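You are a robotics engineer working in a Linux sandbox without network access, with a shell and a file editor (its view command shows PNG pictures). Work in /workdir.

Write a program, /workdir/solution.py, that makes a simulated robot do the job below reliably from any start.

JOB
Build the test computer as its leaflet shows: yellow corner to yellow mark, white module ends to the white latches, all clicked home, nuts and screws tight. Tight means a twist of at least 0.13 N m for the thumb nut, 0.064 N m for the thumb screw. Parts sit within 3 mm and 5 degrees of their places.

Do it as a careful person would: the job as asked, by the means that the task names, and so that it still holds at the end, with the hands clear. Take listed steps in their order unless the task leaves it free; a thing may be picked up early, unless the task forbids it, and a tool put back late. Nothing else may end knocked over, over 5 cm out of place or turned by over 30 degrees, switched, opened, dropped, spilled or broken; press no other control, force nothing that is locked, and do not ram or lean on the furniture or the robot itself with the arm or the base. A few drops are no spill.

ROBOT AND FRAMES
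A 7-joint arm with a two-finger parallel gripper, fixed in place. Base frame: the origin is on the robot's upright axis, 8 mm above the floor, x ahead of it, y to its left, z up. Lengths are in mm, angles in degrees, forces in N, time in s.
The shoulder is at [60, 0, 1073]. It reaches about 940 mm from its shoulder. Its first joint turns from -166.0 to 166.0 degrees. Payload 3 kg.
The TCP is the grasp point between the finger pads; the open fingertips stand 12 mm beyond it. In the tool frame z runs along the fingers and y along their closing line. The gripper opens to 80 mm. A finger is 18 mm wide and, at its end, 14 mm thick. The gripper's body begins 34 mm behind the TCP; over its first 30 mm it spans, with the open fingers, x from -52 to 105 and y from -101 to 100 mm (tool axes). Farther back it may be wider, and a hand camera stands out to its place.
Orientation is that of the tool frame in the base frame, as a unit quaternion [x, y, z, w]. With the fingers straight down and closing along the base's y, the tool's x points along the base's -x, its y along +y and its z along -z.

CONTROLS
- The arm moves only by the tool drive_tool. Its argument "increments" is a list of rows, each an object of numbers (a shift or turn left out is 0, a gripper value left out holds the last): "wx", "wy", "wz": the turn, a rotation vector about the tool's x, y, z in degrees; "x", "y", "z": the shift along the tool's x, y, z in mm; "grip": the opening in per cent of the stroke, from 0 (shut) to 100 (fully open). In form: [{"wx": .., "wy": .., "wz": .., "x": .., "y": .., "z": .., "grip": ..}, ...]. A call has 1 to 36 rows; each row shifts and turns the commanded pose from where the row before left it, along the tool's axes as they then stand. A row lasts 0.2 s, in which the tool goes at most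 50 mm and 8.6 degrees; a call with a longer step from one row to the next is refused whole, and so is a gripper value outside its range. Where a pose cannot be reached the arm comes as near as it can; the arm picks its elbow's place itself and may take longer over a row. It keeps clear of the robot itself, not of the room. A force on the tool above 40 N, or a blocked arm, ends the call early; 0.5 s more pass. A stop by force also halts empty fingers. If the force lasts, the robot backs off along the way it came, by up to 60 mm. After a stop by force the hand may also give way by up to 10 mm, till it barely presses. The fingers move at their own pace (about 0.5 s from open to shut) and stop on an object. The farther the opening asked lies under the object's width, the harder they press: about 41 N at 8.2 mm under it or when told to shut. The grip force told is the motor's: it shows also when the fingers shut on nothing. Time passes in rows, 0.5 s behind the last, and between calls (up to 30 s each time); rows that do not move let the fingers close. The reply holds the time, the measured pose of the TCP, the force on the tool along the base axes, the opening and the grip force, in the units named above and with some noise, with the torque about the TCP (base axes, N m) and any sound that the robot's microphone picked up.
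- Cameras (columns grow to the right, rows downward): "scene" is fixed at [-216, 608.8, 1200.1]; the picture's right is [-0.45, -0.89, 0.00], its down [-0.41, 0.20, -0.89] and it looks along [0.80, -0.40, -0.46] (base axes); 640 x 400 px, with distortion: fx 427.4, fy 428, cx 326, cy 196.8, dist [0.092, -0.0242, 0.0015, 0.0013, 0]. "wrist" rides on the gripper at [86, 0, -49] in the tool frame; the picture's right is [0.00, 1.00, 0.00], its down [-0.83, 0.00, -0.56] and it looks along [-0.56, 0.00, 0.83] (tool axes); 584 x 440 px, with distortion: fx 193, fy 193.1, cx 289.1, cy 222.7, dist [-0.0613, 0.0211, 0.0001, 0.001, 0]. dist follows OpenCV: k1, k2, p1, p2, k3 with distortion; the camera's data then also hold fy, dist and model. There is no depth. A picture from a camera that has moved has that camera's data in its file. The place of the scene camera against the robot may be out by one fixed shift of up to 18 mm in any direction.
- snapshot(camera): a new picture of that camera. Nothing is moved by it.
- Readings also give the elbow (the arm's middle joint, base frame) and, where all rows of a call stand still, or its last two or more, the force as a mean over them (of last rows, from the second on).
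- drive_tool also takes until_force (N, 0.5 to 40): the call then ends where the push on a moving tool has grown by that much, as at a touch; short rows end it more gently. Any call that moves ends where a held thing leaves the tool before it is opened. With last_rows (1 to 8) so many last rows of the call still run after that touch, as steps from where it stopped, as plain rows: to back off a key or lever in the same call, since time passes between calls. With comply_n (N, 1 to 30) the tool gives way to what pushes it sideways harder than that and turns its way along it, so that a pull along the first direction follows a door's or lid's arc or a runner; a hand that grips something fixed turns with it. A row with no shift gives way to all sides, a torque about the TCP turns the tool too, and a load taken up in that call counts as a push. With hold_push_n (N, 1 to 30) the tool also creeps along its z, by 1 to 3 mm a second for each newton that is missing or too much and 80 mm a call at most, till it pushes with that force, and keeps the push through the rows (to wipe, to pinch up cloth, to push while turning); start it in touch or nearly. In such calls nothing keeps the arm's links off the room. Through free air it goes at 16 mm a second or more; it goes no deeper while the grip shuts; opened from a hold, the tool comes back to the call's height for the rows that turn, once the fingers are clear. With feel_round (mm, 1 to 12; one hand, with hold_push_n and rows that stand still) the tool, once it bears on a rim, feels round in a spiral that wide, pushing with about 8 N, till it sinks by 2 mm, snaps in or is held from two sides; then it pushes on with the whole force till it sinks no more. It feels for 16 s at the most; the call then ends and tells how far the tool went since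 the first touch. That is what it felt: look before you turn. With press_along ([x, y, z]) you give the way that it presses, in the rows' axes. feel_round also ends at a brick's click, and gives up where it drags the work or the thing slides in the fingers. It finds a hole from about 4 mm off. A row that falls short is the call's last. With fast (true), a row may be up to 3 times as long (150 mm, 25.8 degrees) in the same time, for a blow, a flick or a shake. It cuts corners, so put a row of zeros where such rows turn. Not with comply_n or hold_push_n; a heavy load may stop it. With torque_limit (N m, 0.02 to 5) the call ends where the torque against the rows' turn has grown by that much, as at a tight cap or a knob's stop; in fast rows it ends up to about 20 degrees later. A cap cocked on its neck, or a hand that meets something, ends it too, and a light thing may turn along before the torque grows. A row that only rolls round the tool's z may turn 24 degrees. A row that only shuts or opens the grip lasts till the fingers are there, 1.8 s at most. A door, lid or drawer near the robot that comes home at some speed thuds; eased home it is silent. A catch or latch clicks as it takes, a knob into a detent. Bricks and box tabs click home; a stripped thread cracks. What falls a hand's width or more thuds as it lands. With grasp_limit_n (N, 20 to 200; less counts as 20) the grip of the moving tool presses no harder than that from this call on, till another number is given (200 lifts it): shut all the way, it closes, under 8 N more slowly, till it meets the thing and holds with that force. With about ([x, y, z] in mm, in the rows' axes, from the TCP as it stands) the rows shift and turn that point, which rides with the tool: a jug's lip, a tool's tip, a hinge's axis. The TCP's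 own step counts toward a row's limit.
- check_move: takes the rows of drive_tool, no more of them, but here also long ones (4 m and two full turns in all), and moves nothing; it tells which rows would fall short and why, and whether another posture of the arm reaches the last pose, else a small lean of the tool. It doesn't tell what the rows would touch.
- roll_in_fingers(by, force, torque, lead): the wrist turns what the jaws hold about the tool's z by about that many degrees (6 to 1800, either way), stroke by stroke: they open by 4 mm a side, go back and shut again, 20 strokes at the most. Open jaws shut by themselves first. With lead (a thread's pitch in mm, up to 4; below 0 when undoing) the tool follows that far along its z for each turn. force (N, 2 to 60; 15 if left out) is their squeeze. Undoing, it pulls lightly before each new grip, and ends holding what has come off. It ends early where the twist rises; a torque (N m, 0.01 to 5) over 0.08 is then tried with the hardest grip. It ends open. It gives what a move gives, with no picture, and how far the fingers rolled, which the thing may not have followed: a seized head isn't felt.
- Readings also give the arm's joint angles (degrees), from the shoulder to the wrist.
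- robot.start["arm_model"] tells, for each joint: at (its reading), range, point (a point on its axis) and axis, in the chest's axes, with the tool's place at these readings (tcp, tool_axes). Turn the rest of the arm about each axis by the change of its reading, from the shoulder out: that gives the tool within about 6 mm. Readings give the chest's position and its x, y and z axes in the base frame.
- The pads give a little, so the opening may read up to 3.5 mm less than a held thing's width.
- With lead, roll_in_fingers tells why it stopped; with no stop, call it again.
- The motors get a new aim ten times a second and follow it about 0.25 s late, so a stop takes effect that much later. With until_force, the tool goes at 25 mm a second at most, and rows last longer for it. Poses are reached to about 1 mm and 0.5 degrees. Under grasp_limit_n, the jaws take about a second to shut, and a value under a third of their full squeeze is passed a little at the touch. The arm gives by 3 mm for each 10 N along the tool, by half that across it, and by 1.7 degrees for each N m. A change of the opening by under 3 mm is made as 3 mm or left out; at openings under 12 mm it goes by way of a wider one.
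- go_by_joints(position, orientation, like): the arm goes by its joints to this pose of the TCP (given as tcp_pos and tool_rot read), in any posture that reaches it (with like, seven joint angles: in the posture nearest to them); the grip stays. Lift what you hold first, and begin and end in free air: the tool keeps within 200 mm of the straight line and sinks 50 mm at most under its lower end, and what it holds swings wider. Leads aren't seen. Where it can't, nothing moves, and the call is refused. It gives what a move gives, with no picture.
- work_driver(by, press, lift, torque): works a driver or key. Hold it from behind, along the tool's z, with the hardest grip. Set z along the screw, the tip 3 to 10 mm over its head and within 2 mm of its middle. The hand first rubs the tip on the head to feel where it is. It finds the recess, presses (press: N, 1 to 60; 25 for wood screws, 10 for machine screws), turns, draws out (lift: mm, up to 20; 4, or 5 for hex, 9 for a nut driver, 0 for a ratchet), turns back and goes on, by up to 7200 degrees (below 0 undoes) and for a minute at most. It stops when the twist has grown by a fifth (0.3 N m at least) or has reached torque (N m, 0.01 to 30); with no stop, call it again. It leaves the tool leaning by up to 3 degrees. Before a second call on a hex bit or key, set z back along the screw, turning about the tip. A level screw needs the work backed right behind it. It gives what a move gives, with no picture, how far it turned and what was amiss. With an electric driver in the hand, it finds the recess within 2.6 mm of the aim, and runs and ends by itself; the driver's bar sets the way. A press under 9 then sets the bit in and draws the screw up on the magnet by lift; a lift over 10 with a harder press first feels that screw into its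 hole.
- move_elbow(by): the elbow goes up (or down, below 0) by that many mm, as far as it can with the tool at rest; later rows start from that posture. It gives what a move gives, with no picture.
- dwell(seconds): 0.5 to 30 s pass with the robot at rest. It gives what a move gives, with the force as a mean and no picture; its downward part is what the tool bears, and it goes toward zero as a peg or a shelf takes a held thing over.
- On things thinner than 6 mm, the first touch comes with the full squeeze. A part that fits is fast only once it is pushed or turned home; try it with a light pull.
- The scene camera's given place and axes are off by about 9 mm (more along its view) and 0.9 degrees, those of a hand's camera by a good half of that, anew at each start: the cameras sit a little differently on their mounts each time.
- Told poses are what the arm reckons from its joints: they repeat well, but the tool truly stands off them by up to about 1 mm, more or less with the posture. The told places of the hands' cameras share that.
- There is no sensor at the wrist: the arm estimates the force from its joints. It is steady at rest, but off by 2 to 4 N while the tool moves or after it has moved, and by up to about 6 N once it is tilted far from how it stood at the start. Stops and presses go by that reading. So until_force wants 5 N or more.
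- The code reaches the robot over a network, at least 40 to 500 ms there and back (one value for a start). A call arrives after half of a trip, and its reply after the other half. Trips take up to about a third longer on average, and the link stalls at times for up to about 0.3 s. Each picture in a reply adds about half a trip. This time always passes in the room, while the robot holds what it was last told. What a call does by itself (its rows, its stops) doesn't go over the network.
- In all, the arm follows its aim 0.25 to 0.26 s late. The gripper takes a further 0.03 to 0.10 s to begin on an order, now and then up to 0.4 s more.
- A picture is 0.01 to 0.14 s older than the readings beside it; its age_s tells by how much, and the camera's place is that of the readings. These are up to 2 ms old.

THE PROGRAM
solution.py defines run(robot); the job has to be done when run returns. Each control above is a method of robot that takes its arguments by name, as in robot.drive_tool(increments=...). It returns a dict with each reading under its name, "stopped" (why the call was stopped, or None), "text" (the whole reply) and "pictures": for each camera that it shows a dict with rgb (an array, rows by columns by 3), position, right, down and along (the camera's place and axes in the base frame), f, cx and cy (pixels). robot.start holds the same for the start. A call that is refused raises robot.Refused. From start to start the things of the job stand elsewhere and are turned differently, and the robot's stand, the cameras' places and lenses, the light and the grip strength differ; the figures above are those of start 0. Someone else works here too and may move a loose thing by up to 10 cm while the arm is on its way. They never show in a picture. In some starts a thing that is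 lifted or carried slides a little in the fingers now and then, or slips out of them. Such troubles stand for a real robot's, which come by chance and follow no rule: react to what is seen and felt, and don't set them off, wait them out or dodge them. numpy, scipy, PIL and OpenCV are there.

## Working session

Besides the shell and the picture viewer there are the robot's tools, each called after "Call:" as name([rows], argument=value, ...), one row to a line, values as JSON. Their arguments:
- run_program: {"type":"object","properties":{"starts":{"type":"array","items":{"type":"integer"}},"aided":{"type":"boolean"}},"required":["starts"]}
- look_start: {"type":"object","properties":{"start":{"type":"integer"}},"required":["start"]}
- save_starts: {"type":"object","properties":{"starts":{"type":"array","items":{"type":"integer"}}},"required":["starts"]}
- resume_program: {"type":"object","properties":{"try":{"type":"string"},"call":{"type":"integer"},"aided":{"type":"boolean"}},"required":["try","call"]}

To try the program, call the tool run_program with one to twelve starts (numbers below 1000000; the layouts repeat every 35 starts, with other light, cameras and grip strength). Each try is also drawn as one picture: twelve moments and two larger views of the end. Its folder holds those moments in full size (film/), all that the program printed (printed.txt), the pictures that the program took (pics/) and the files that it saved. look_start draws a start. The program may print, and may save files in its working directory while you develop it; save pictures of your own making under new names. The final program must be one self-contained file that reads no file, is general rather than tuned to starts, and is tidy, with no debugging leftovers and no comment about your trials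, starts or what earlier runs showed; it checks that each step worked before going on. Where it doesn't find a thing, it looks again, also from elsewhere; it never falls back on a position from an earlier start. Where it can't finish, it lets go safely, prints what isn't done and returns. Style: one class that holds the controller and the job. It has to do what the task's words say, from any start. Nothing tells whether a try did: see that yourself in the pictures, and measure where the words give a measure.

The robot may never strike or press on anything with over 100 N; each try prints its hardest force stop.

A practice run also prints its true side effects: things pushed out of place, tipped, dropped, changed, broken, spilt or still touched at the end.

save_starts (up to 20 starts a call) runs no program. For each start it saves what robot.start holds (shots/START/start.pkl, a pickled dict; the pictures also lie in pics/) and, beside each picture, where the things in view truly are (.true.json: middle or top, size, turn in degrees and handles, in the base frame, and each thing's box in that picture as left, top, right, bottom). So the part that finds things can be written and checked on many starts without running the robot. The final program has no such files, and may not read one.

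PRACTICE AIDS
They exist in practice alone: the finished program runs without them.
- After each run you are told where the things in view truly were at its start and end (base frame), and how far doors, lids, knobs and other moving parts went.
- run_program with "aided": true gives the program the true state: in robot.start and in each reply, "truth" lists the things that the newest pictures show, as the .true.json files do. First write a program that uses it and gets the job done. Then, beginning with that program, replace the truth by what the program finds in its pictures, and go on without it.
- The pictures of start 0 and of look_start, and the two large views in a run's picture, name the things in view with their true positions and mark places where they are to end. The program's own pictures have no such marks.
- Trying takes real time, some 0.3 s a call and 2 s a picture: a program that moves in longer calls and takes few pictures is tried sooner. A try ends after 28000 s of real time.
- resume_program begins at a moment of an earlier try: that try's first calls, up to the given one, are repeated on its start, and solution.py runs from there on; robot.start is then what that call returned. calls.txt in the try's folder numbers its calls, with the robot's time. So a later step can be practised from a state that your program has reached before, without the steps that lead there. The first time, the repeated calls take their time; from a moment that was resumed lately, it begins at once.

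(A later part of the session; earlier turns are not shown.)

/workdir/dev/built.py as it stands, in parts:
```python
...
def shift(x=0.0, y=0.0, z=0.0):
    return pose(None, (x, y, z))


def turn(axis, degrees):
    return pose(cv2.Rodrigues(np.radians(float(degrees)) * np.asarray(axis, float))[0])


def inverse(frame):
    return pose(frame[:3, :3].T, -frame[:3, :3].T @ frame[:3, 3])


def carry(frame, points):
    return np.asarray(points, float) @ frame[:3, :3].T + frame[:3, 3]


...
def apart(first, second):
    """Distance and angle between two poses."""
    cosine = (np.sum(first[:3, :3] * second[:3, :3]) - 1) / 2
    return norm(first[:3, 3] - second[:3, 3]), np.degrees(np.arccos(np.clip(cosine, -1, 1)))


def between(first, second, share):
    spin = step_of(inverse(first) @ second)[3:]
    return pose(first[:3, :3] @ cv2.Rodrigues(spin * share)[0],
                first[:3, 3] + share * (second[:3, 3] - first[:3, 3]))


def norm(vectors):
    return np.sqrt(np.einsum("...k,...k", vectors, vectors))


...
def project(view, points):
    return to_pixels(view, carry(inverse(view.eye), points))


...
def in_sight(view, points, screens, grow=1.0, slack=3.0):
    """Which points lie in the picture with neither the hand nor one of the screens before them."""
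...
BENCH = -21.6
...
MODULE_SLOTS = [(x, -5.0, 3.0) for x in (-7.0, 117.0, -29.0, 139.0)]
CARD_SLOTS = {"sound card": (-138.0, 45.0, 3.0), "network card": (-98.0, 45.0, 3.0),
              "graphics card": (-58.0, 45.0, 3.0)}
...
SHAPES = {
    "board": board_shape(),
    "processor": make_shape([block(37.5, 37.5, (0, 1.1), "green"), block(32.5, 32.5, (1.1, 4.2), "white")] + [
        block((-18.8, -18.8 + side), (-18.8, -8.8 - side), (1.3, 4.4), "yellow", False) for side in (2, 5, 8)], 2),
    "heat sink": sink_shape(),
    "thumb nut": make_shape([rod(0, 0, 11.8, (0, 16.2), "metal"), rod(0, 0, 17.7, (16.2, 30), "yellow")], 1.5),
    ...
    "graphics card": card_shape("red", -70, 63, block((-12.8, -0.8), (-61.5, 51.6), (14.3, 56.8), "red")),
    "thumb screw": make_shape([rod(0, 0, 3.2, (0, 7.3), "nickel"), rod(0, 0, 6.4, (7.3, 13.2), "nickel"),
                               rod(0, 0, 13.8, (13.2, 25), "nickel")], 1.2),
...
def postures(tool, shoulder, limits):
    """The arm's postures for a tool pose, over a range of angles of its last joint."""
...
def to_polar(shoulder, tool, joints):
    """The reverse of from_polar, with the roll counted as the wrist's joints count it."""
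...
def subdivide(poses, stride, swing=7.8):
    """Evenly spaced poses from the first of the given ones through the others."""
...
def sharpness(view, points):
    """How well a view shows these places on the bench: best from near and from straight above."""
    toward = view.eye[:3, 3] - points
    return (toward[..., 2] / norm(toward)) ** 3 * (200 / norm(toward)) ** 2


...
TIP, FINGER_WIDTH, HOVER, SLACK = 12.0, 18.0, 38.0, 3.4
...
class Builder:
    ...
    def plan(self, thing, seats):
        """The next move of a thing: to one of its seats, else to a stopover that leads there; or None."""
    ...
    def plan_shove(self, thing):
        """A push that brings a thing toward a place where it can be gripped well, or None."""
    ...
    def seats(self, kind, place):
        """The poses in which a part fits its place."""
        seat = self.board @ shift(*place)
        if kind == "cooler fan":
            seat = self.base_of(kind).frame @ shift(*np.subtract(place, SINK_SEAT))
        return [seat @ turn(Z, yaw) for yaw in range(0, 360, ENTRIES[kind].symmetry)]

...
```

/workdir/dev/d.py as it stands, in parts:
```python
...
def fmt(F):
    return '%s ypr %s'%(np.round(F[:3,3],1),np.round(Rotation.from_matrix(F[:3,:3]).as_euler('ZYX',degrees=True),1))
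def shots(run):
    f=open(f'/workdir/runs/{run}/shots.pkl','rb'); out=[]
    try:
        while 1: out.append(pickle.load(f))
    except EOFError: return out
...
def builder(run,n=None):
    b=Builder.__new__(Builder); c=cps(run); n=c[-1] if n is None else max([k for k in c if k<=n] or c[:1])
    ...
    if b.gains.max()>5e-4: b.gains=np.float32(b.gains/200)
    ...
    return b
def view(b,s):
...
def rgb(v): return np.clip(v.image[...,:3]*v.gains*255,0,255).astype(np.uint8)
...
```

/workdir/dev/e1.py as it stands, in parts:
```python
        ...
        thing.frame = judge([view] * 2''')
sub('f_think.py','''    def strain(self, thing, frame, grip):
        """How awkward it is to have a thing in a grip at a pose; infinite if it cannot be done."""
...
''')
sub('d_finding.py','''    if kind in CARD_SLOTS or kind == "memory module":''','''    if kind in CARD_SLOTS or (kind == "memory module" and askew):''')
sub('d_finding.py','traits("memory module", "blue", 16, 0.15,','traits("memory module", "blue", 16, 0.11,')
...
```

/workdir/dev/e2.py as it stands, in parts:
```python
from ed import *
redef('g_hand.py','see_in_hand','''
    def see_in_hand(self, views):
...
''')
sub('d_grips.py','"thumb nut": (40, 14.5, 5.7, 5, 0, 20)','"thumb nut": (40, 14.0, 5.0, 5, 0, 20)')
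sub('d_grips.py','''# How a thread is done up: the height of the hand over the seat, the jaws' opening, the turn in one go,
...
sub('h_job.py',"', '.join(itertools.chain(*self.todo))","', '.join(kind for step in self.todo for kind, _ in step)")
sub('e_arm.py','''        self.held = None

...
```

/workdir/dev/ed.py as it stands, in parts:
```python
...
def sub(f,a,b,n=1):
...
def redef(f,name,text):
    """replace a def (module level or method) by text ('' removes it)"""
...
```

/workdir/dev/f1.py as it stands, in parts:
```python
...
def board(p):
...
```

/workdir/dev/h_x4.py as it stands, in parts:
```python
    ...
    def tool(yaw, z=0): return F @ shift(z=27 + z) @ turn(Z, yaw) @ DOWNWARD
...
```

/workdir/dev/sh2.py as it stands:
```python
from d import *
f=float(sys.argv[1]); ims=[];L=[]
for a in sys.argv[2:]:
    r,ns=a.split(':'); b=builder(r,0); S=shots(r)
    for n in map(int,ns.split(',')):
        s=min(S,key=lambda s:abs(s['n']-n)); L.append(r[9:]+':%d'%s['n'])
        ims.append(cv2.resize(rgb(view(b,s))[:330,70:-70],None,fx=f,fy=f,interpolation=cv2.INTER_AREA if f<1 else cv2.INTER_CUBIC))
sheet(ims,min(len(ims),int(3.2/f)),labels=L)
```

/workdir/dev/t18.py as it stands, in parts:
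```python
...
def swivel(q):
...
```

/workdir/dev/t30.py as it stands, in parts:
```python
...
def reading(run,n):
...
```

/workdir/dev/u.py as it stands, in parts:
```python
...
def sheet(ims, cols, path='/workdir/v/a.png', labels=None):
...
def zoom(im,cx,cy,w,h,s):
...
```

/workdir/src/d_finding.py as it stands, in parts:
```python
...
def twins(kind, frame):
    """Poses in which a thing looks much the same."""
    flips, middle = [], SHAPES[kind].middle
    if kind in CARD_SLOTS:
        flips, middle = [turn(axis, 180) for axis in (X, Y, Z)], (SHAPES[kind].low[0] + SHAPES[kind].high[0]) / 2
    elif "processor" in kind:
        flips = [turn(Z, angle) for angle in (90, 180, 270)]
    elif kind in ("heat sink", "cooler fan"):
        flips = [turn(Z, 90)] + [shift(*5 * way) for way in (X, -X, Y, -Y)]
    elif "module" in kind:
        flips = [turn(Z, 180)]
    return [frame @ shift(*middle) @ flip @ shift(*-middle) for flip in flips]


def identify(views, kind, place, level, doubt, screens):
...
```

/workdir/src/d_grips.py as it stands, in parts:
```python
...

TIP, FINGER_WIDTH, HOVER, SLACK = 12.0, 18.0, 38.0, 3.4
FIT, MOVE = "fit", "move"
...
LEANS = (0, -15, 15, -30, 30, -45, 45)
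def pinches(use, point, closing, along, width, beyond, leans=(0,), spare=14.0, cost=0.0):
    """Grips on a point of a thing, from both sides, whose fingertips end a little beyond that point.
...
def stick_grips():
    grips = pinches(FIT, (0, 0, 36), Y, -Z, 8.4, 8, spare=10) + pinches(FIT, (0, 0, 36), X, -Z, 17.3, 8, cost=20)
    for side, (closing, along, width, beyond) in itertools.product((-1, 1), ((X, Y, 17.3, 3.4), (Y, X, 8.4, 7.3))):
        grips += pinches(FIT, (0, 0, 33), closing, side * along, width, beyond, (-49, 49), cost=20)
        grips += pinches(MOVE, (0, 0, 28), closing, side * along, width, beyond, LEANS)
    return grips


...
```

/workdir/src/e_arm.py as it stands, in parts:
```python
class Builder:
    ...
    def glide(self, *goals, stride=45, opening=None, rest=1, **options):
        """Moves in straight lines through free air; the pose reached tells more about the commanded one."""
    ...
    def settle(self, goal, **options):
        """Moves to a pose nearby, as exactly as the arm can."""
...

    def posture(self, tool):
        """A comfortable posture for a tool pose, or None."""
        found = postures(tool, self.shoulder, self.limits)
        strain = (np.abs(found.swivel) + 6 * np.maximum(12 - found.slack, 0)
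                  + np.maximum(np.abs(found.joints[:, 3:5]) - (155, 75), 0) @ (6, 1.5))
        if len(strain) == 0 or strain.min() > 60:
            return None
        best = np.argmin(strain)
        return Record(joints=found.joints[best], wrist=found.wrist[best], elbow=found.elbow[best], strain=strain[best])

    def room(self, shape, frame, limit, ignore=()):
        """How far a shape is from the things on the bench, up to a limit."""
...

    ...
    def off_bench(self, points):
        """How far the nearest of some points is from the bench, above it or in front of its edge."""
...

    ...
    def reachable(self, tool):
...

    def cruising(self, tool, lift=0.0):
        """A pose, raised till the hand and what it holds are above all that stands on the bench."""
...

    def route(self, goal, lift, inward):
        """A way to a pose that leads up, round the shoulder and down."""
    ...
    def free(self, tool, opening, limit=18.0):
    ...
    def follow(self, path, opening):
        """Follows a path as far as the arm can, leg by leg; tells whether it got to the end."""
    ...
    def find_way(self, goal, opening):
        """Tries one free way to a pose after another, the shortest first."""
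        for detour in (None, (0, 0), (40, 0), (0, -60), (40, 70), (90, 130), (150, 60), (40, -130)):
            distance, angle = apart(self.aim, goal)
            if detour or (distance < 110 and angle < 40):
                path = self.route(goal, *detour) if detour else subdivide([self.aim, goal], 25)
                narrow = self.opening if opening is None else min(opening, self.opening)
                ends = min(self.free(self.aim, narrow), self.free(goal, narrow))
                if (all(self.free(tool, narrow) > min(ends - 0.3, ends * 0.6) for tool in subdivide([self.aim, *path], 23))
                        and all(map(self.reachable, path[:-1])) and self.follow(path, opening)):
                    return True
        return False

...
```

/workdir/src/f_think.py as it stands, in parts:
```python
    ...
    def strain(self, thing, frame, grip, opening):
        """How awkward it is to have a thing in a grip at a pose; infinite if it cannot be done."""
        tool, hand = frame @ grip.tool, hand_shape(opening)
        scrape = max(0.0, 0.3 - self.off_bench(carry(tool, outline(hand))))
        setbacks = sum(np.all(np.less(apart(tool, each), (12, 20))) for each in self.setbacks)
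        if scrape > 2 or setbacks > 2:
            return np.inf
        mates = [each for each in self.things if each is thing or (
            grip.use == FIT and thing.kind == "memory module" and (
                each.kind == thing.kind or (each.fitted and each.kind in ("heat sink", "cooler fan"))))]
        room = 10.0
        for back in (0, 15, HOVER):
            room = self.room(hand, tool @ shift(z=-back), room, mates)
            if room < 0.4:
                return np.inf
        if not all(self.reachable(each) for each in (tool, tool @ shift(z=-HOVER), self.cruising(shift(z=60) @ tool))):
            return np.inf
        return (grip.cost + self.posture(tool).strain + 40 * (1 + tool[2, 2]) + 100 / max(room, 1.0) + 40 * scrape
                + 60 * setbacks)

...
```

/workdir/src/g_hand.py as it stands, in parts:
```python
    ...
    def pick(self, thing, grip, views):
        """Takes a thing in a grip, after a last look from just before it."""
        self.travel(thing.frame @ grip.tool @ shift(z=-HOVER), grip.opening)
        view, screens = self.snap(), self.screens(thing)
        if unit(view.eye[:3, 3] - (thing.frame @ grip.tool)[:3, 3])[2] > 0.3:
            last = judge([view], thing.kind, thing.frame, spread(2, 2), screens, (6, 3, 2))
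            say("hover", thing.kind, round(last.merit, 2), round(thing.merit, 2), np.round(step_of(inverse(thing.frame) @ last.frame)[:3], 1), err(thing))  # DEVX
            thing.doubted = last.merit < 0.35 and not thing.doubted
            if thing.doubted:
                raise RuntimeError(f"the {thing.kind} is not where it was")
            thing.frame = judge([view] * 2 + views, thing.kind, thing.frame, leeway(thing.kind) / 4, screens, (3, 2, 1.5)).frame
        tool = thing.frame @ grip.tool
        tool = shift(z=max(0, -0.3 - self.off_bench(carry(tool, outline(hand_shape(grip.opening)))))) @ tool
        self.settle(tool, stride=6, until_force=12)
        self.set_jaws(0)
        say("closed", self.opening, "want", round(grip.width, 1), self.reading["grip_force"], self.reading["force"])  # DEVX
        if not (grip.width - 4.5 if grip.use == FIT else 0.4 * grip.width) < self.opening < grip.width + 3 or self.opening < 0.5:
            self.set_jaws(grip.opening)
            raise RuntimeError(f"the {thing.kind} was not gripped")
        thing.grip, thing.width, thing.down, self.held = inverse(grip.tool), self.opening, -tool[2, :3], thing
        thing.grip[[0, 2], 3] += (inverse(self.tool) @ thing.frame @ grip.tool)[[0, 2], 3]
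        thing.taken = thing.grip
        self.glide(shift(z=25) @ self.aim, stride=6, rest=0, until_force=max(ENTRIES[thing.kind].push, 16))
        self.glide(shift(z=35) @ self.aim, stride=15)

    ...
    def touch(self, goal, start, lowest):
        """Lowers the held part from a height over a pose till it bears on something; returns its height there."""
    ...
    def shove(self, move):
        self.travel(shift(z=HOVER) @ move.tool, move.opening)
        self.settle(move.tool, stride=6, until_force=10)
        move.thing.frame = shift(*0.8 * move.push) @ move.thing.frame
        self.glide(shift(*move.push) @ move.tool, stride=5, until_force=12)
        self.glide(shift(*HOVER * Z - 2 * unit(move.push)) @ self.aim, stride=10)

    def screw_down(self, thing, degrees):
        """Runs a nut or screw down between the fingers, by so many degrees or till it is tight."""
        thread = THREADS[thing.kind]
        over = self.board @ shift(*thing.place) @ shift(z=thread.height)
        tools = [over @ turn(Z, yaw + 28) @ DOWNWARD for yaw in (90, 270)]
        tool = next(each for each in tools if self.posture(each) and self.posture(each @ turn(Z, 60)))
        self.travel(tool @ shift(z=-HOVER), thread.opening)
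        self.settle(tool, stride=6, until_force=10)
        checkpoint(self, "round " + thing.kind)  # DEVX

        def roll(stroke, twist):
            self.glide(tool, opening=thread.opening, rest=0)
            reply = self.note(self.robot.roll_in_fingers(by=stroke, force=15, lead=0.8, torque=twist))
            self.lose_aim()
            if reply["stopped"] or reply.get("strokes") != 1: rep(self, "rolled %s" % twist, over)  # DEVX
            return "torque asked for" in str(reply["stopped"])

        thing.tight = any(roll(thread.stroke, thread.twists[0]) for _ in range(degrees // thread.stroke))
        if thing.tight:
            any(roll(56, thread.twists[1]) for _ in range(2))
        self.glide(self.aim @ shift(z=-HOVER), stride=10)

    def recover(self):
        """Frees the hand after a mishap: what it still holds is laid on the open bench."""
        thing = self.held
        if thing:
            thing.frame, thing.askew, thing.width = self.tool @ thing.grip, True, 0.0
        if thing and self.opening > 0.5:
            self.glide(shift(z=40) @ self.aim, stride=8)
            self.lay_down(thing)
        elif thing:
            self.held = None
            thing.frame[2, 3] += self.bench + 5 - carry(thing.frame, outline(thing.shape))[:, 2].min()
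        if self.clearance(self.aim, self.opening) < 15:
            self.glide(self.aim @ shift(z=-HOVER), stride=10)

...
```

View /workdir/v/a.png

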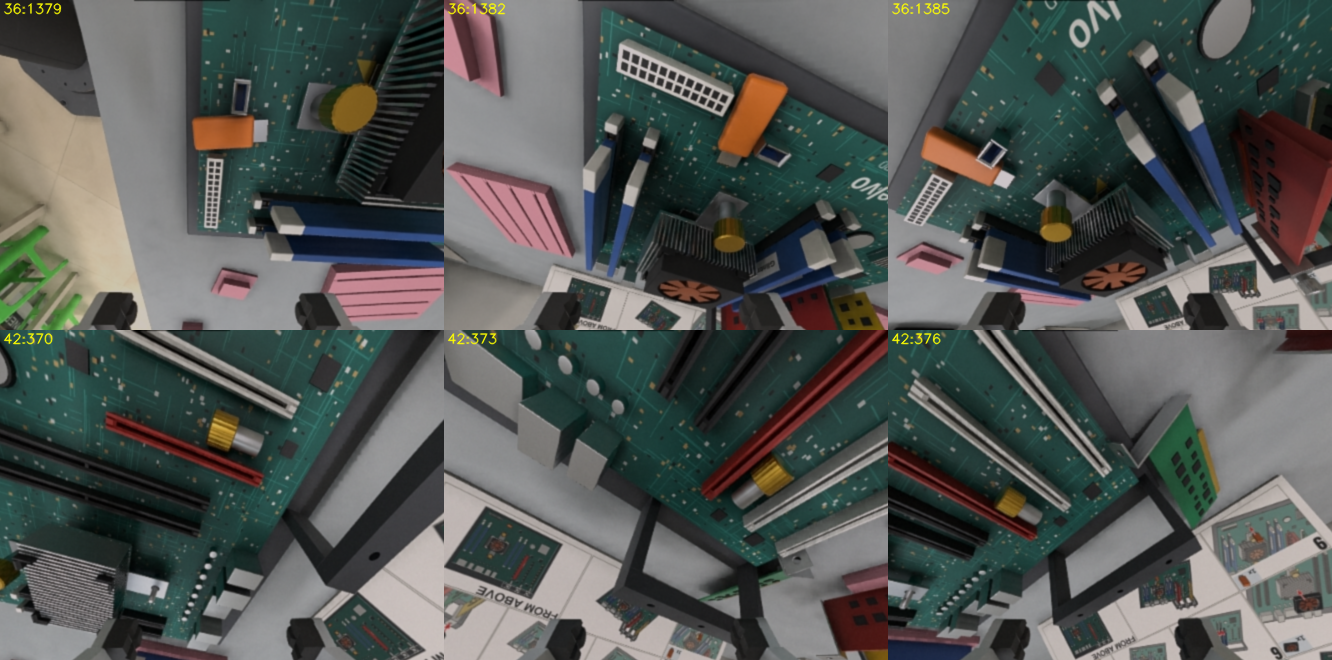

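```bash
cd /workdir; python3 dev/L.py 034_start39 690 | cut -c1-260 | head -20; cd dev; export OMP_NUM_THREADS=1 OPENBLAS_NUM_THREADS=1; python3 sh2.py 1 034_start39:816,819,822,826,843,880
```

```text
690:ERR-0.5,1.7,-0.6 <snap> 708:p0e(-0.0,0.3,-0.8) I3.08(-0.1,-0.1,-0.3)z-0.1 cp720
729:gfx1.66@-245,66,-16 FIT21(-6,0,53;-90,0,180)->-58,45 h1.18 c13.9/13.5 737:SLID-1.4,-0.4,0.9 <snap> 755:p0e(-1.3,-0.3,0.2) I1.99(0.0,0.5,-0.6)z0.3 cp767
776:snd1.34@-334,66,-16 FIT22(0,0,55;-90,0,180)->-138,45 h1.07 c1.3/1.6 <snap> 802:p0e(-0.0,-0.2,-0.2) I2.0(0.0,0.4,-0.0)z0.3 cp814
823:net5.0@-226,93,-8 MOVE488(16,78,52;0,-75,0)->449,-156 h5.76 c0.4/1.5 829:! the net was not gripped [pick] cp831
840:net4.55@-225,94,-8 MOVE548(16,78,52;0,-75,0)->449,-156 h5.9 c0.4/1.5 846:! the net was not gripped [pick] cp848
874:net4.73@-224,94,-7 cp880
889:net5.18@-225,94,-8 899:net4.93@-224,94,-8 cp905
914:net5.13@-225,94,-8 923:net4.81@-224,94,-8 cp929
938:net5.34@-225,94,-8 948:net4.62@-224,94,-8 cp954
963:net5.14@-225,94,-8 972:net4.91@-224,94,-8 cp978
987:net5.02@-225,94,-8 997:net4.9@-224,94,-8 cp1003
1012:net5.05@-225,94,-8 1021:net4.94@-224,94,-8 cp1027
1036:net5.19@-225,94,-8 1046:net4.67@-224,94,-8 cp1052
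1061:net5.2@-225,94,-8 1070:net4.85@-224,94,-8 cp1076
1085:net5.19@-225,94,-8 1095:net4.87@-224,94,-8 cp1101
1110:net5.05@-225,94,-8 1119:net4.9@-224,94,-8 cp1125
1134:net5.26@-225,94,-8 1144:net4.81@-224,94,-8 cp1151
1160:net5.18@-225,94,-7 1170:net4.96@-224,94,-8 cp1176
1185:net5.08@-225,94,-8 1194:net5.04@-224,94,-8 cp1200
1209:net5.0@-225,94,-7 1219:net4.82@-224,94,-8 cp1225
```

View /workdir/v/a.png

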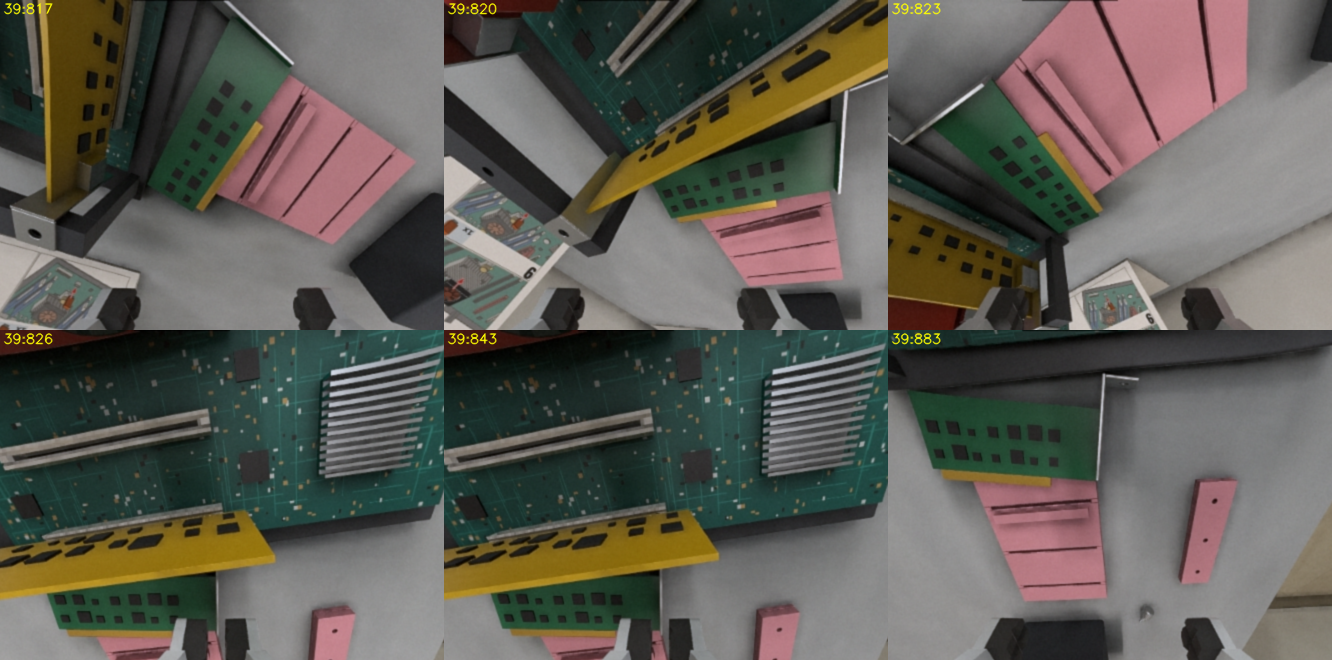

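```bash
cd /workdir; grep -h "# .* closed" runs/03*/log.txt | awk '$7<2 {print $5"/"$7"@"$8}' | tr '\n' ' '; echo;  grep -E "^(87[5-9]|828|845) " runs/034_start39/log.txt | sed -e "s/'mean force.*'opening/op/" -e "s/'joint ang.*//" | cut -c1-250; cd dev; export OMP_NUM_THREADS=1 OPENBLAS_NUM_THREADS=1; cat > t32.py <<'E'
from d import *
from t30 import near
for r,n,k in (('034_start39',880,'network card'),('034_start56',1520,'thumb screw')):
  b=builder(r,n)
  for t in [t for t in b.things if t.kind==k and not t.fitted]:
    if k[0]=='n': t.frame=builder(r,848).things[[x is t for x in b.things].index(True)].frame
    print(fmt(inverse(b.board)@t.frame)); m=b.plan_shove(t)
    if m: print('  ',fmt(inverse(b.board)@m.tool),m.opening,b.board[:3,:3].T@m.push)
E
python3 t32.py
```

```text
1.6/1.6@43.0 1.2/1.6@42.4 0.9/1.5@42.6 1.0/1.5@38.7 1.2/1.5@38.9 1.4/1.6@42.2 1.5/1.6@26.2 1.5/1.6@26.2 1.4/1.6@36.2 0.7/1.5@35.8 1.3/1.6@45.5 1.4/1.6@31.0 1.4/1.6@31.1 1.1/1.6@45.1 1.4/1.6@43.8 1.4/1.6@44.0 1.1/1.5@44.0 1.2/1.5@29.1 1.3/1.6@28.9 1.3/1.5@29.5 1.3/1.6@28.8 1.5/1.6@34.7 1.5/1.6@34.9 1.0/1.5@34.8 1.3/1.6@42.7 0.4/1.5@43.4 0.4/1.5@42.4 0.4/1.5@42.3 1.2/1.5@37.0 1.2/1.6@37.1 1.2/1.6@36.9 1.4/1.6@34.8 1.1/1.6@34.7 1.3/1.6@37.2 1.3/1.6@36.7 
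828 [1859] drive_tool {'increments': '3 rows grip 0.0', 'grasp_limit_n': 200} -> {'t': 1843.6, 'tcp_pos': [80.6, 506.3, 768.0], 'force': [1.4, 1.6, -2.1], op': 0.4, 'grip_force': 43.4, 
845 [1881] drive_tool {'increments': '3 rows grip 0.0', 'grasp_limit_n': 200} -> {'t': 1875.0, 'tcp_pos': [80.6, 506.3, 767.6], 'force': [2.1, 2.0, -2.2], op': 0.4, 'grip_force': 42.4, 
875 [1919] check_move {'increments': '19 rows grip None'} -> {'every row is in reach': ''}
876 [1921] drive_tool {'increments': '21 rows grip 5.0'} -> {'t': 1931.6, 'tcp_pos': [6.4, 679.0, 839.3], 'force': [-0.1, -0.9, -2.0], op': 3.1, 'grip_force': 0.0, 
877 [1922] drive_tool {'increments': '8 rows grip None', 'until_force': 10} -> {'t': 1934.3, 'tcp_pos': [6.6, 678.9, 801.1], 'force': [0.2, -1.6, -0.8], 'ft_torque': [0.1, 0.04, 0.14], 'opening': 3.1, 'grip_force': 0.0, 
878 [1924] drive_tool {'increments': '12 rows grip None', 'until_force': 12} -> {'t': 1937.6, 'tcp_pos': [-4.8, 629.0, 801.2], 'force': [1.0, 0.7, -0.8], 'ft_torque': [0.08, 0.17, 0.33], 'opening': 3.1, 'grip_force': 0.0, 
879 [1925] drive_tool {'increments': '5 rows grip None'} -> {'t': 1939.5, 'tcp_pos': [-4.8, 631.1, 838.6], 'force': [-0.1, -1.1, -2.3], 'ft_torque': [-0.04, 0.02, 0.16], 'opening': 3.1, 'grip_force': 0.0, 
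[-224.7   93.4   -7.9] ypr [  1.6 -84.5 169.4]
   [-295.1  159.9   38. ] ypr [ -0.1  50.  180. ] 4 [ -0.07 -51.    -0.01]
[ -17.7 -147.9  -14.8] ypr [-62.6  90.   27.3]
   [  11.7 -160.1   -9.3] ypr [ -89.8   -0.  -180. ] 4 [-51.    -0.16  -0.01]
[-196.3   96.2  -15.7] ypr [ -60.    90.  -126.3]
   [-294.1  113.6   11.6] ypr [ 15.2  35.  180. ] 4 [  0.16 -51.     0.01]
```

```bash
cd /workdir; grep -h "grip 0.0" runs/*/log.txt | grep -o "'opening': -\?0\.[0-9]*, 'grip_force': [0-9.]*" | sort | uniq -c | sort -k3 | head -20;  grep -h "held thing left" runs/*/log.txt | grep -o "'opening': -\?[0-9]*\.[0-9]*, 'grip_force': [0-9.]*" | tr '\n' ' '; for r in 034_start36:201 034_start42:174; do grep -E "^($(( ${r#*:} + 1 ))|$(( ${r#*:} + 2 ))) " runs/${r%:*}/log.txt | cut -c1-300; done
```

```text
      1 'opening': 0.4, 'grip_force': 42.3
      1 'opening': 0.4, 'grip_force': 42.4
      1 'opening': 0.4, 'grip_force': 43.4
      1 'opening': 0.7, 'grip_force': 35.8
      1 'opening': 0.9, 'grip_force': 42.6
'opening': 0.0, 'grip_force': 30.5 'opening': 0.0, 'grip_force': 33.7 'opening': 0.0, 'grip_force': 20.0 'opening': 6.5, 'grip_force': 0.1 'opening': 0.0, 'grip_force': 27.9 'opening': 0.0, 'grip_force': 25.5 'opening': 0.0, 'grip_force': 35.1 'opening': 0.0, 'grip_force': 19.7 'opening': 0.0, 'grip_force': 30.3 'opening': 0.0, 'grip_force': 32.7 'opening': 0.0, 'grip_force': 34.4 'opening': 0.0, 'grip_force': 29.2 'opening': 0.0, 'grip_force': 26.1 202 [286] drive_tool {'increments': '2 rows grip None'} -> {'t': 309.0, 'tcp_pos': [714.9, 21.2, 876.3], 'force': [1.5, 0.0, -0.9], 'mean force': [1.46, 0.05, -0.83], 'ft_torque': [-0.03, 0.0, 0.0], 'opening': 0.0, 'grip_force': 32.3, 'joint angles': [20.3, 37.1, -12.1, 97.9, -35.5, 57.2, -45.6]}
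203 [287] check_move {'increments': '10 rows grip None'} -> {'every row is in reach': ''}
175 [271] drive_tool {'increments': '2 rows grip None'} -> {'t': 273.5, 'tcp_pos': [121.5, 506.5, 859.7], 'force': [0.9, -1.0, 0.2], 'mean force': [1.11, -0.97, 0.17], 'ft_torque': [0.09, -0.01, 0.08], 'opening': 0.0, 'grip_force': 29.4, 'joint angles': [55.2, 16.4, 26.6, 135.2, -13.8, 30.9, -84.9]}
176 [272] check_move {'increments': '4 rows grip None'} -> {'every row is in reach': ''}
```

```bash
cd /workdir; cat dev/t15.py dev/ed.py; ls dev/stock | tr '\n' ' '; ls shots | tr '\n' ' '
```

```text
from d import *
from multiprocessing import Pool
def seats(b,kind,k):
    B=b.board
    place,step={'processor':([SOCKET],360),'heat sink':([SINK_SEAT],180),'thumb nut':([(x,y,14.3) for x,y in STUDS],20),'cooler fan':([(55,-5,44.4)],180),'memory module':(MODULE_SLOTS,360),'thumb screw':([(x,y,64.7) for x,y in SCREW_HOLES],20),'boot stick':([PORT],180),**{c:([v]*3,360) for c,v in CARD_SLOTS.items()}}[kind]
    return [B@shift(*place[k])@turn(Z,a) for a in range(0,360,step)]
def why(b,t):
    import collections
    c=collections.Counter()
    for g in GRIPS[t.kind]:
        tool=t.frame@g.tool; h=hand_shape(g.opening)
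        if b.off_bench(carry(tool,outline(h)))<0.2: continue
        o=[x.kind[:9] for x in b.things if x is not t and x.frame is not None and min(gap(h,tool@shift(z=-k),x.shape,x.frame,5) for k in (0,15,38))<0.4]
        c[o[0] if o else 'posture' if not all(b.posture(e) for e in (tool,tool@shift(z=-38),shift(z=60)@tool)) else 'joint' if b.strain(t,t.frame,g)==np.inf else 'ok']+=1
    p=carry(t.frame,t.shape.middle)
    return '%s%s r%d %s'%(t.kind,np.round(carry(inverse(b.board),p)).astype(int),norm((p-b.shoulder)[:2]),dict(c))
def job(r):
    b=builder(r,0); b.things=[]; b.held=None
    for k,f in pickle.load(open('stock/%s.pkl'%r,'rb')): b.add(k,f)
    b.things[0].fitted=True; b.add('pedestal',shift(*b.shoulder)); b.unpack(); out=r[9:]; t00=time.time()
    for kinds in (['processor'],['heat sink'],['thumb nut'],['cooler fan'],['memory module'],list(CARD_SLOTS),['thumb screw'],['boot stick']):
        T=[t for t in b.things if t.kind in kinds and t.frame is not None]; k=0; n=0
        while T and n<9:
            n+=1
            T.sort(key=lambda t:min([p[0]+60*(p[1].use!=FIT) for p in b.picks(t,t.frame,3)] or [1e9]))
            m=next((m for m in (b.plan(t,seats(b,t.kind,k)) for t in T) if m),None)
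            s=not m and next((s for s in map(b.plan_shove,T) if s),None)
            if s: s.thing.frame=shift(*s.push*(1-6/norm(s.push)))@s.thing.frame; out+=' SHOVE(%s %s op%d c%d)'%(s.thing.kind,np.round(s.push@b.board[:3,:2]),s.opening,s.cost); continue
            if not m: out+=' FAIL:'+','.join(why(b,t) for t in T); break
            t=m.thing; t.frame=m.goal
            if m.final: t.fitted=True; k+=1; T=[x for x in T if x is not t]
            if not m.final or 'card' in t.kind or m.cost>200: out+=' %s%s%d'%(t.kind.split()[-1 if 'thumb' in t.kind else 0][:3],'=' if m.final else '>',m.cost)
            if not m.final and 'card' in t.kind: out+='[y%d c%d @%d,%d]'%(m.grip.tool[1,3],m.grip.cost,*(inverse(b.board)@m.goal)[:2,3])
        for t in T: t.frame=None
    print(out,'%.0fs'%(time.time()-t00),flush=True)
R=[r for r in SURVEYS if r.split('start')[1] in sys.argv[1:]] or SURVEYS
if __name__=='__main__': Pool(2).map(job,R,1)
import re
def sub(f,a,b,n=1):
    p='/workdir/'+(f if '/' in f else 'src/'+f); s=open(p).read()
    assert s.count(a)>=1,(f,a[:60]); assert n==0 or s.count(a)==n,(f,a[:60],s.count(a))
    open(p,'w').write(s.replace(a,b))
def redef(f,name,text):
    """replace a def (module level or method) by text ('' removes it)"""
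    p='/workdir/'+(f if '/' in f else 'src/'+f); L=open(p).read().split('\n')
    k=[i for i,l in enumerate(L) if re.match(r'(    )?def %s\('%name,l)]; assert len(k)==1,(f,name,k); i=k[0]
    ind=len(L[i])-len(L[i].lstrip()); j=i+1
    while j<len(L) and (not L[j].strip() or len(L[j])-len(L[j].lstrip())>ind): j+=1
    e=j
    while not L[e-1].strip(): e-=1
    L[i:(e if text else j)]=text.strip('\n').split('\n') if text else []
    open(p,'w').write('\n'.join(L).rstrip('\n')+'\n')
009_start1.pkl 009_start2.pkl 010_start0.pkl 010_start10.pkl 010_start11.pkl 010_start12.pkl 010_start13.pkl 010_start3.pkl 010_start4.pkl 010_start5.pkl 010_start6.pkl 010_start7.pkl 010_start8.pkl 010_start9.pkl 011_start15.pkl 011_start22.pkl 027_start14.pkl 027_start16.pkl 027_start17.pkl 027_start18.pkl 027_start19.pkl 027_start20.pkl 027_start24.pkl 027_start26.pkl 027_start27.pkl 027_start28.pkl 027_start30.pkl 027_start32.pkl 0 1 10 11 12 13 14 15 16 17 18 19 2 20 21 22 23 24 25 26 27 28 29 3 30 31 32 33 34 35 36 37 4 5 6 7 70 71 8 9 
```

```bash
cd /workdir/dev; export OMP_NUM_THREADS=1 OPENBLAS_NUM_THREADS=1; cat > t32.py <<'E'
from d import *
from t30 import near
b=builder('034_start36',949); b.setbacks=[]
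t=[t for t in b.things if t.kind=='graphics card'][0]
m=b.plan(t,b.seats(t.kind,t.place)); goal=t.frame@m.grip.tool@shift(z=-HOVER); op=m.grip.opening
print(fmt(inverse(b.board)@goal),b.posture(goal).joints,b.posture(goal).strain,b.reading['joint angles'],carry(inverse(b.board),b.shoulder))
print(to_polar(b.shoulder,b.aim,b.reading['joint angles']),to_polar(b.shoulder,goal,b.posture(goal).joints))
for d in ((0, 0), (40, 0), (0, -60), (40, 70), (90, 130), (150, 60), (40, -130)):
    p=b.route(goal,*d); print(d,len(p),''.join('.' if b.reachable(x) else 'p' if b.posture(x) is None else 'j' for x in p), min(b.free(x,op) for x in p), b.free(goal,op))
p=b.route(goal,0,0)
for x in p:
    if not b.reachable(x):
        f=postures(x,b.shoulder,b.limits); k=np.argsort(np.abs(f.swivel))[:1]; print(f.joints[k],f.swivel[k],f.slack[k])
E
python3 t32.py
```

```text
[-450.9 -247.   -14.7] ypr [ -0.   0. -90.] [ 118.59   50.58   -0.27  123.24 -102.11   88.5    84.  ] 40.900663073753684 [69.0, -11.5, 1.0, 131.3, 0.2, 60.2, -45.0] [ -31.59 -543.8   308.68]
[  70.03  479.96 1072.79    0.     -0.    -44.88] [ 95.35 513.66 749.22 -73.49 -51.96 -35.26]
(0, 0) 19 ........p....j...j. 18.0 18.0
(40, 0) 20 .........jj...j...j. 18.0 18.0
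(0, -60) 19 .........p...j...j. 18.0 18.0
(40, 70) 20 ...........j...jjjj. 18.0 18.0
(90, 130) 24 ....pppppppppp.j...j..j. -9.804056668013182 18.0
(150, 60) 22 .............j..j.jjj. 18.0 18.0
(40, -130) 23 .................j...j. 18.0 18.0
[[  25.6    24.8    77.3   143.12 -102.35   75.21   48.  ]] [24.18] [30.88]
[[  94.82   23.15   22.9   139.1  -106.67   93.22   69.  ]] [8.94] [34.9]
[[ 121.81   49.51   -3.29  123.95 -100.61   86.31   84.  ]] [-2.85] [35.]
```

```bash
cd /workdir/dev; export OMP_NUM_THREADS=1 OPENBLAS_NUM_THREADS=1; cat > e4.py <<'E'
from ed import *
redef('e_arm.py','reachable','''
    def reachable(self, tool, margin=0.0):
        """Whether the arm can take a tool pose with its wrist and elbow clear of the room."""
        found = self.posture(tool)
        if found is None:
            return False
        joints = np.array([found.wrist, found.elbow, (found.wrist + found.elbow) / 2])
        return self.off_bench(joints) > 90 + margin and all(
            self.room(SHAPES["joint"], shift(*joint), 1.0) > margin for joint in joints)
''')
sub('e_arm.py','and all(map(self.reachable, path[:-1])) and self.follow(path, opening)):','and all(self.reachable(tool, -8) for tool in path[:-1]) and self.follow(path, opening)):')
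sub('e_arm.py','''    def posture(self, tool):''','''    def approach(self, goal):
        """Goes the last stretch to a pose among things, ever more slowly, and stops at a touch."""
        distance = apart(self.aim, goal)[0]
        near = between(goal, self.aim, min(1.0, 9 / max(distance, 1.0)))
        self.glide(near, *subdivide([near, goal], 2), stride=6, until_force=10)
        if apart(goal, self.tool)[0] > 0.8:
            self.settle(goal, until_force=10)

    def posture(self, tool):''')
sub('g_hand.py','self.settle(tool, stride=6, until_force=12)','self.approach(tool)',2)
sub('g_hand.py','self.settle(move.tool, stride=6, until_force=10)','self.approach(move.tool)')
sub('g_hand.py','self.settle(tool, stride=6, until_force=10)','self.approach(tool)')
sub('g_hand.py','''if not (grip.width - 4.5 if grip.use == FIT else 0.4 * grip.width) < self.opening < grip.width + 3 or self.opening < 0.5:''',
 '''if not max(SHUT, (grip.width if grip.use == FIT else 0.55 * grip.width) - 4.5) < self.opening < grip.width + 3:''')
sub('g_hand.py','if thing and self.opening > 0.5:','if thing and self.opening > SHUT:')
sub('d_grips.py','TIP, FINGER_WIDTH, HOVER, SLACK = 12.0, 18.0, 38.0, 3.4','TIP, FINGER_WIDTH, HOVER, SLACK, SHUT = 12.0, 18.0, 38.0, 3.4, 0.15')
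sub('d_grips.py','''        grips += pinches(MOVE, (0, 0, 28), closing, side * along, width, beyond, LEANS)
''','''        for z, spare in itertools.product((28, 40, 16, 47), (14, 6)):
            grips += pinches(MOVE, (0, 0, z), closing, side * along, width, beyond, LEANS, spare, 3 * abs(z - 28) + 70 - 5 * spare)
        grips += pinches(MOVE, (0, 0, 22.2), Z, side * along, 44.4, beyond, LEANS[:5], 10, 90)
''')
sub('d_finding.py','''        flips = [turn(Z, 180)]
''','''        flips = [turn(Z, 180)]
    elif kind == "boot stick":
        flips, middle = [turn(X, 180)], (SHAPES[kind].low[0] + SHAPES[kind].high[0]) / 2
''')
sub('f_think.py','''        if not all(self.reachable(each) for each in (tool, tool @ shift(z=-HOVER), self.cruising(shift(z=60) @ tool))):''',
'''        before = tool @ shift(z=-HOVER)
        if not all(map(self.reachable, (tool, before, self.cruising(before), self.cruising(shift(z=60) @ tool)))):''')
E
python3 e4.py; cd ..; python3 dev/build.py h_base h_full; cat dev/t21.py | head -20; ls dev/*.py | tr '\n' ' '; grep -l "stock/" dev/*.py
```

```text
2198 lines
from d import *
def load(r):
    b=builder(r,0); b.things=[]; b.held=None
    for k,f in pickle.load(open('stock/%s.pkl'%r,'rb')): b.add(k,f)
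    b.things[0].fitted=True; b.add('pedestal',shift(*b.shoulder)); b.unpack(); return b
if __name__=='__main__':
  for r in ('009_start2','010_start6','010_start7'):
    b=load(r); t=[t for t in b.things if t.kind=='network card'][0]; b.things=[x for x in b.things if x.kind in ('pedestal','board')]
    print(r,'shoulder',carry(inverse(b.board),b.shoulder).round(),'heading',heading(b.board[:,1]).round())
    for F in overhanging(t.kind):
        s=''
        for x in range(-510,481,30):
            f=b.edge@shift(x)@F; best='.'
            for g in GRIPS[t.kind]:
                if g.use!=FIT: continue
                tool=f@g.tool; h=hand_shape(g.opening)
                if b.off_bench(carry(tool,outline(h)))<-1.7: continue
                ps=(tool,tool@shift(z=-38),b.cruising(tool))
                c='1' if not all(map(b.posture,ps[:2])) else '2' if not b.posture(ps[2]) else '3' if b.room(h,ps[1],5,[t])<.4 else '4' if not all(map(b.reachable,ps)) else 'X' if abs(g.tool[1,2])<.1 else 'L'
                best=max(best,c)
dev/L.py dev/P.py dev/ba.py dev/build.py dev/built.py dev/d.py dev/e1.py dev/e2.py dev/e3.py dev/e4.py dev/ed.py dev/f1.py dev/f2.py dev/f3.py dev/f4.py dev/f5.py dev/h_base.py dev/h_full.py dev/h_resume.py dev/h_stock.py dev/h_survey.py dev/h_x1.py dev/h_x2.py dev/h_x3.py dev/h_x4.py dev/h_x5.py dev/h_x6.py dev/ih.py dev/m.py dev/r1.py dev/r2.py dev/r3.py dev/refine.py dev/sh.py dev/sh2.py dev/t1.py dev/t10.py dev/t11.py dev/t12.py dev/t13.py dev/t14.py dev/t15.py dev/t16.py dev/t17.py dev/t18.py dev/t19.py dev/t2.py dev/t20.py dev/t21.py dev/t22.py dev/t23.py dev/t3.py dev/t30.py dev/t31.py dev/t32.py dev/t4.py dev/t5.py dev/t6.py dev/t7.py dev/t8.py dev/u.py dev/x0.py dev/t13.py
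dev/t14.py
dev/t15.py
dev/t21.py
dev/t3.py
```

```bash
cd /workdir/dev; export OMP_NUM_THREADS=1 OPENBLAS_NUM_THREADS=1; cat > t33.py <<'E'
from d import *
ims=[];L=[]
for run,c in (('027_start14',(-61,180)),('030_start23',(-105,193)),('027_start27',(-110,182)),('010_start0',(396,139))):
    b=builder(run,0); S=[s for s in shots(run) if s['n']<80 and s['cam']=='wrist'][3:]
    vs=[view(b,s) for s in S]; p=carry(b.board,(*c,BENCH))
    v=max(vs,key=lambda v:sharpness(v,p)*in_sight(v,p[None],[])[0]); px=project(v,p)
    ims.append(zoom(rgb(v),*px,260,200,2)); L.append(run); print(run,carry(inverse(b.board),b.shoulder),norm((p-b.shoulder)[:2]))
sheet(ims,2,labels=L)
E
python3 t33.py
```

```text
027_start14 [ -64.28 -492.06  311.43] 672.0508071754787
030_start23 [-159.57 -494.21  310.78] 689.5306929258281
027_start27 [  17.29 -575.09  319.16] 767.6443593654651
010_start0 [-160.09 -556.12  319.19] 890.2158798963136
```

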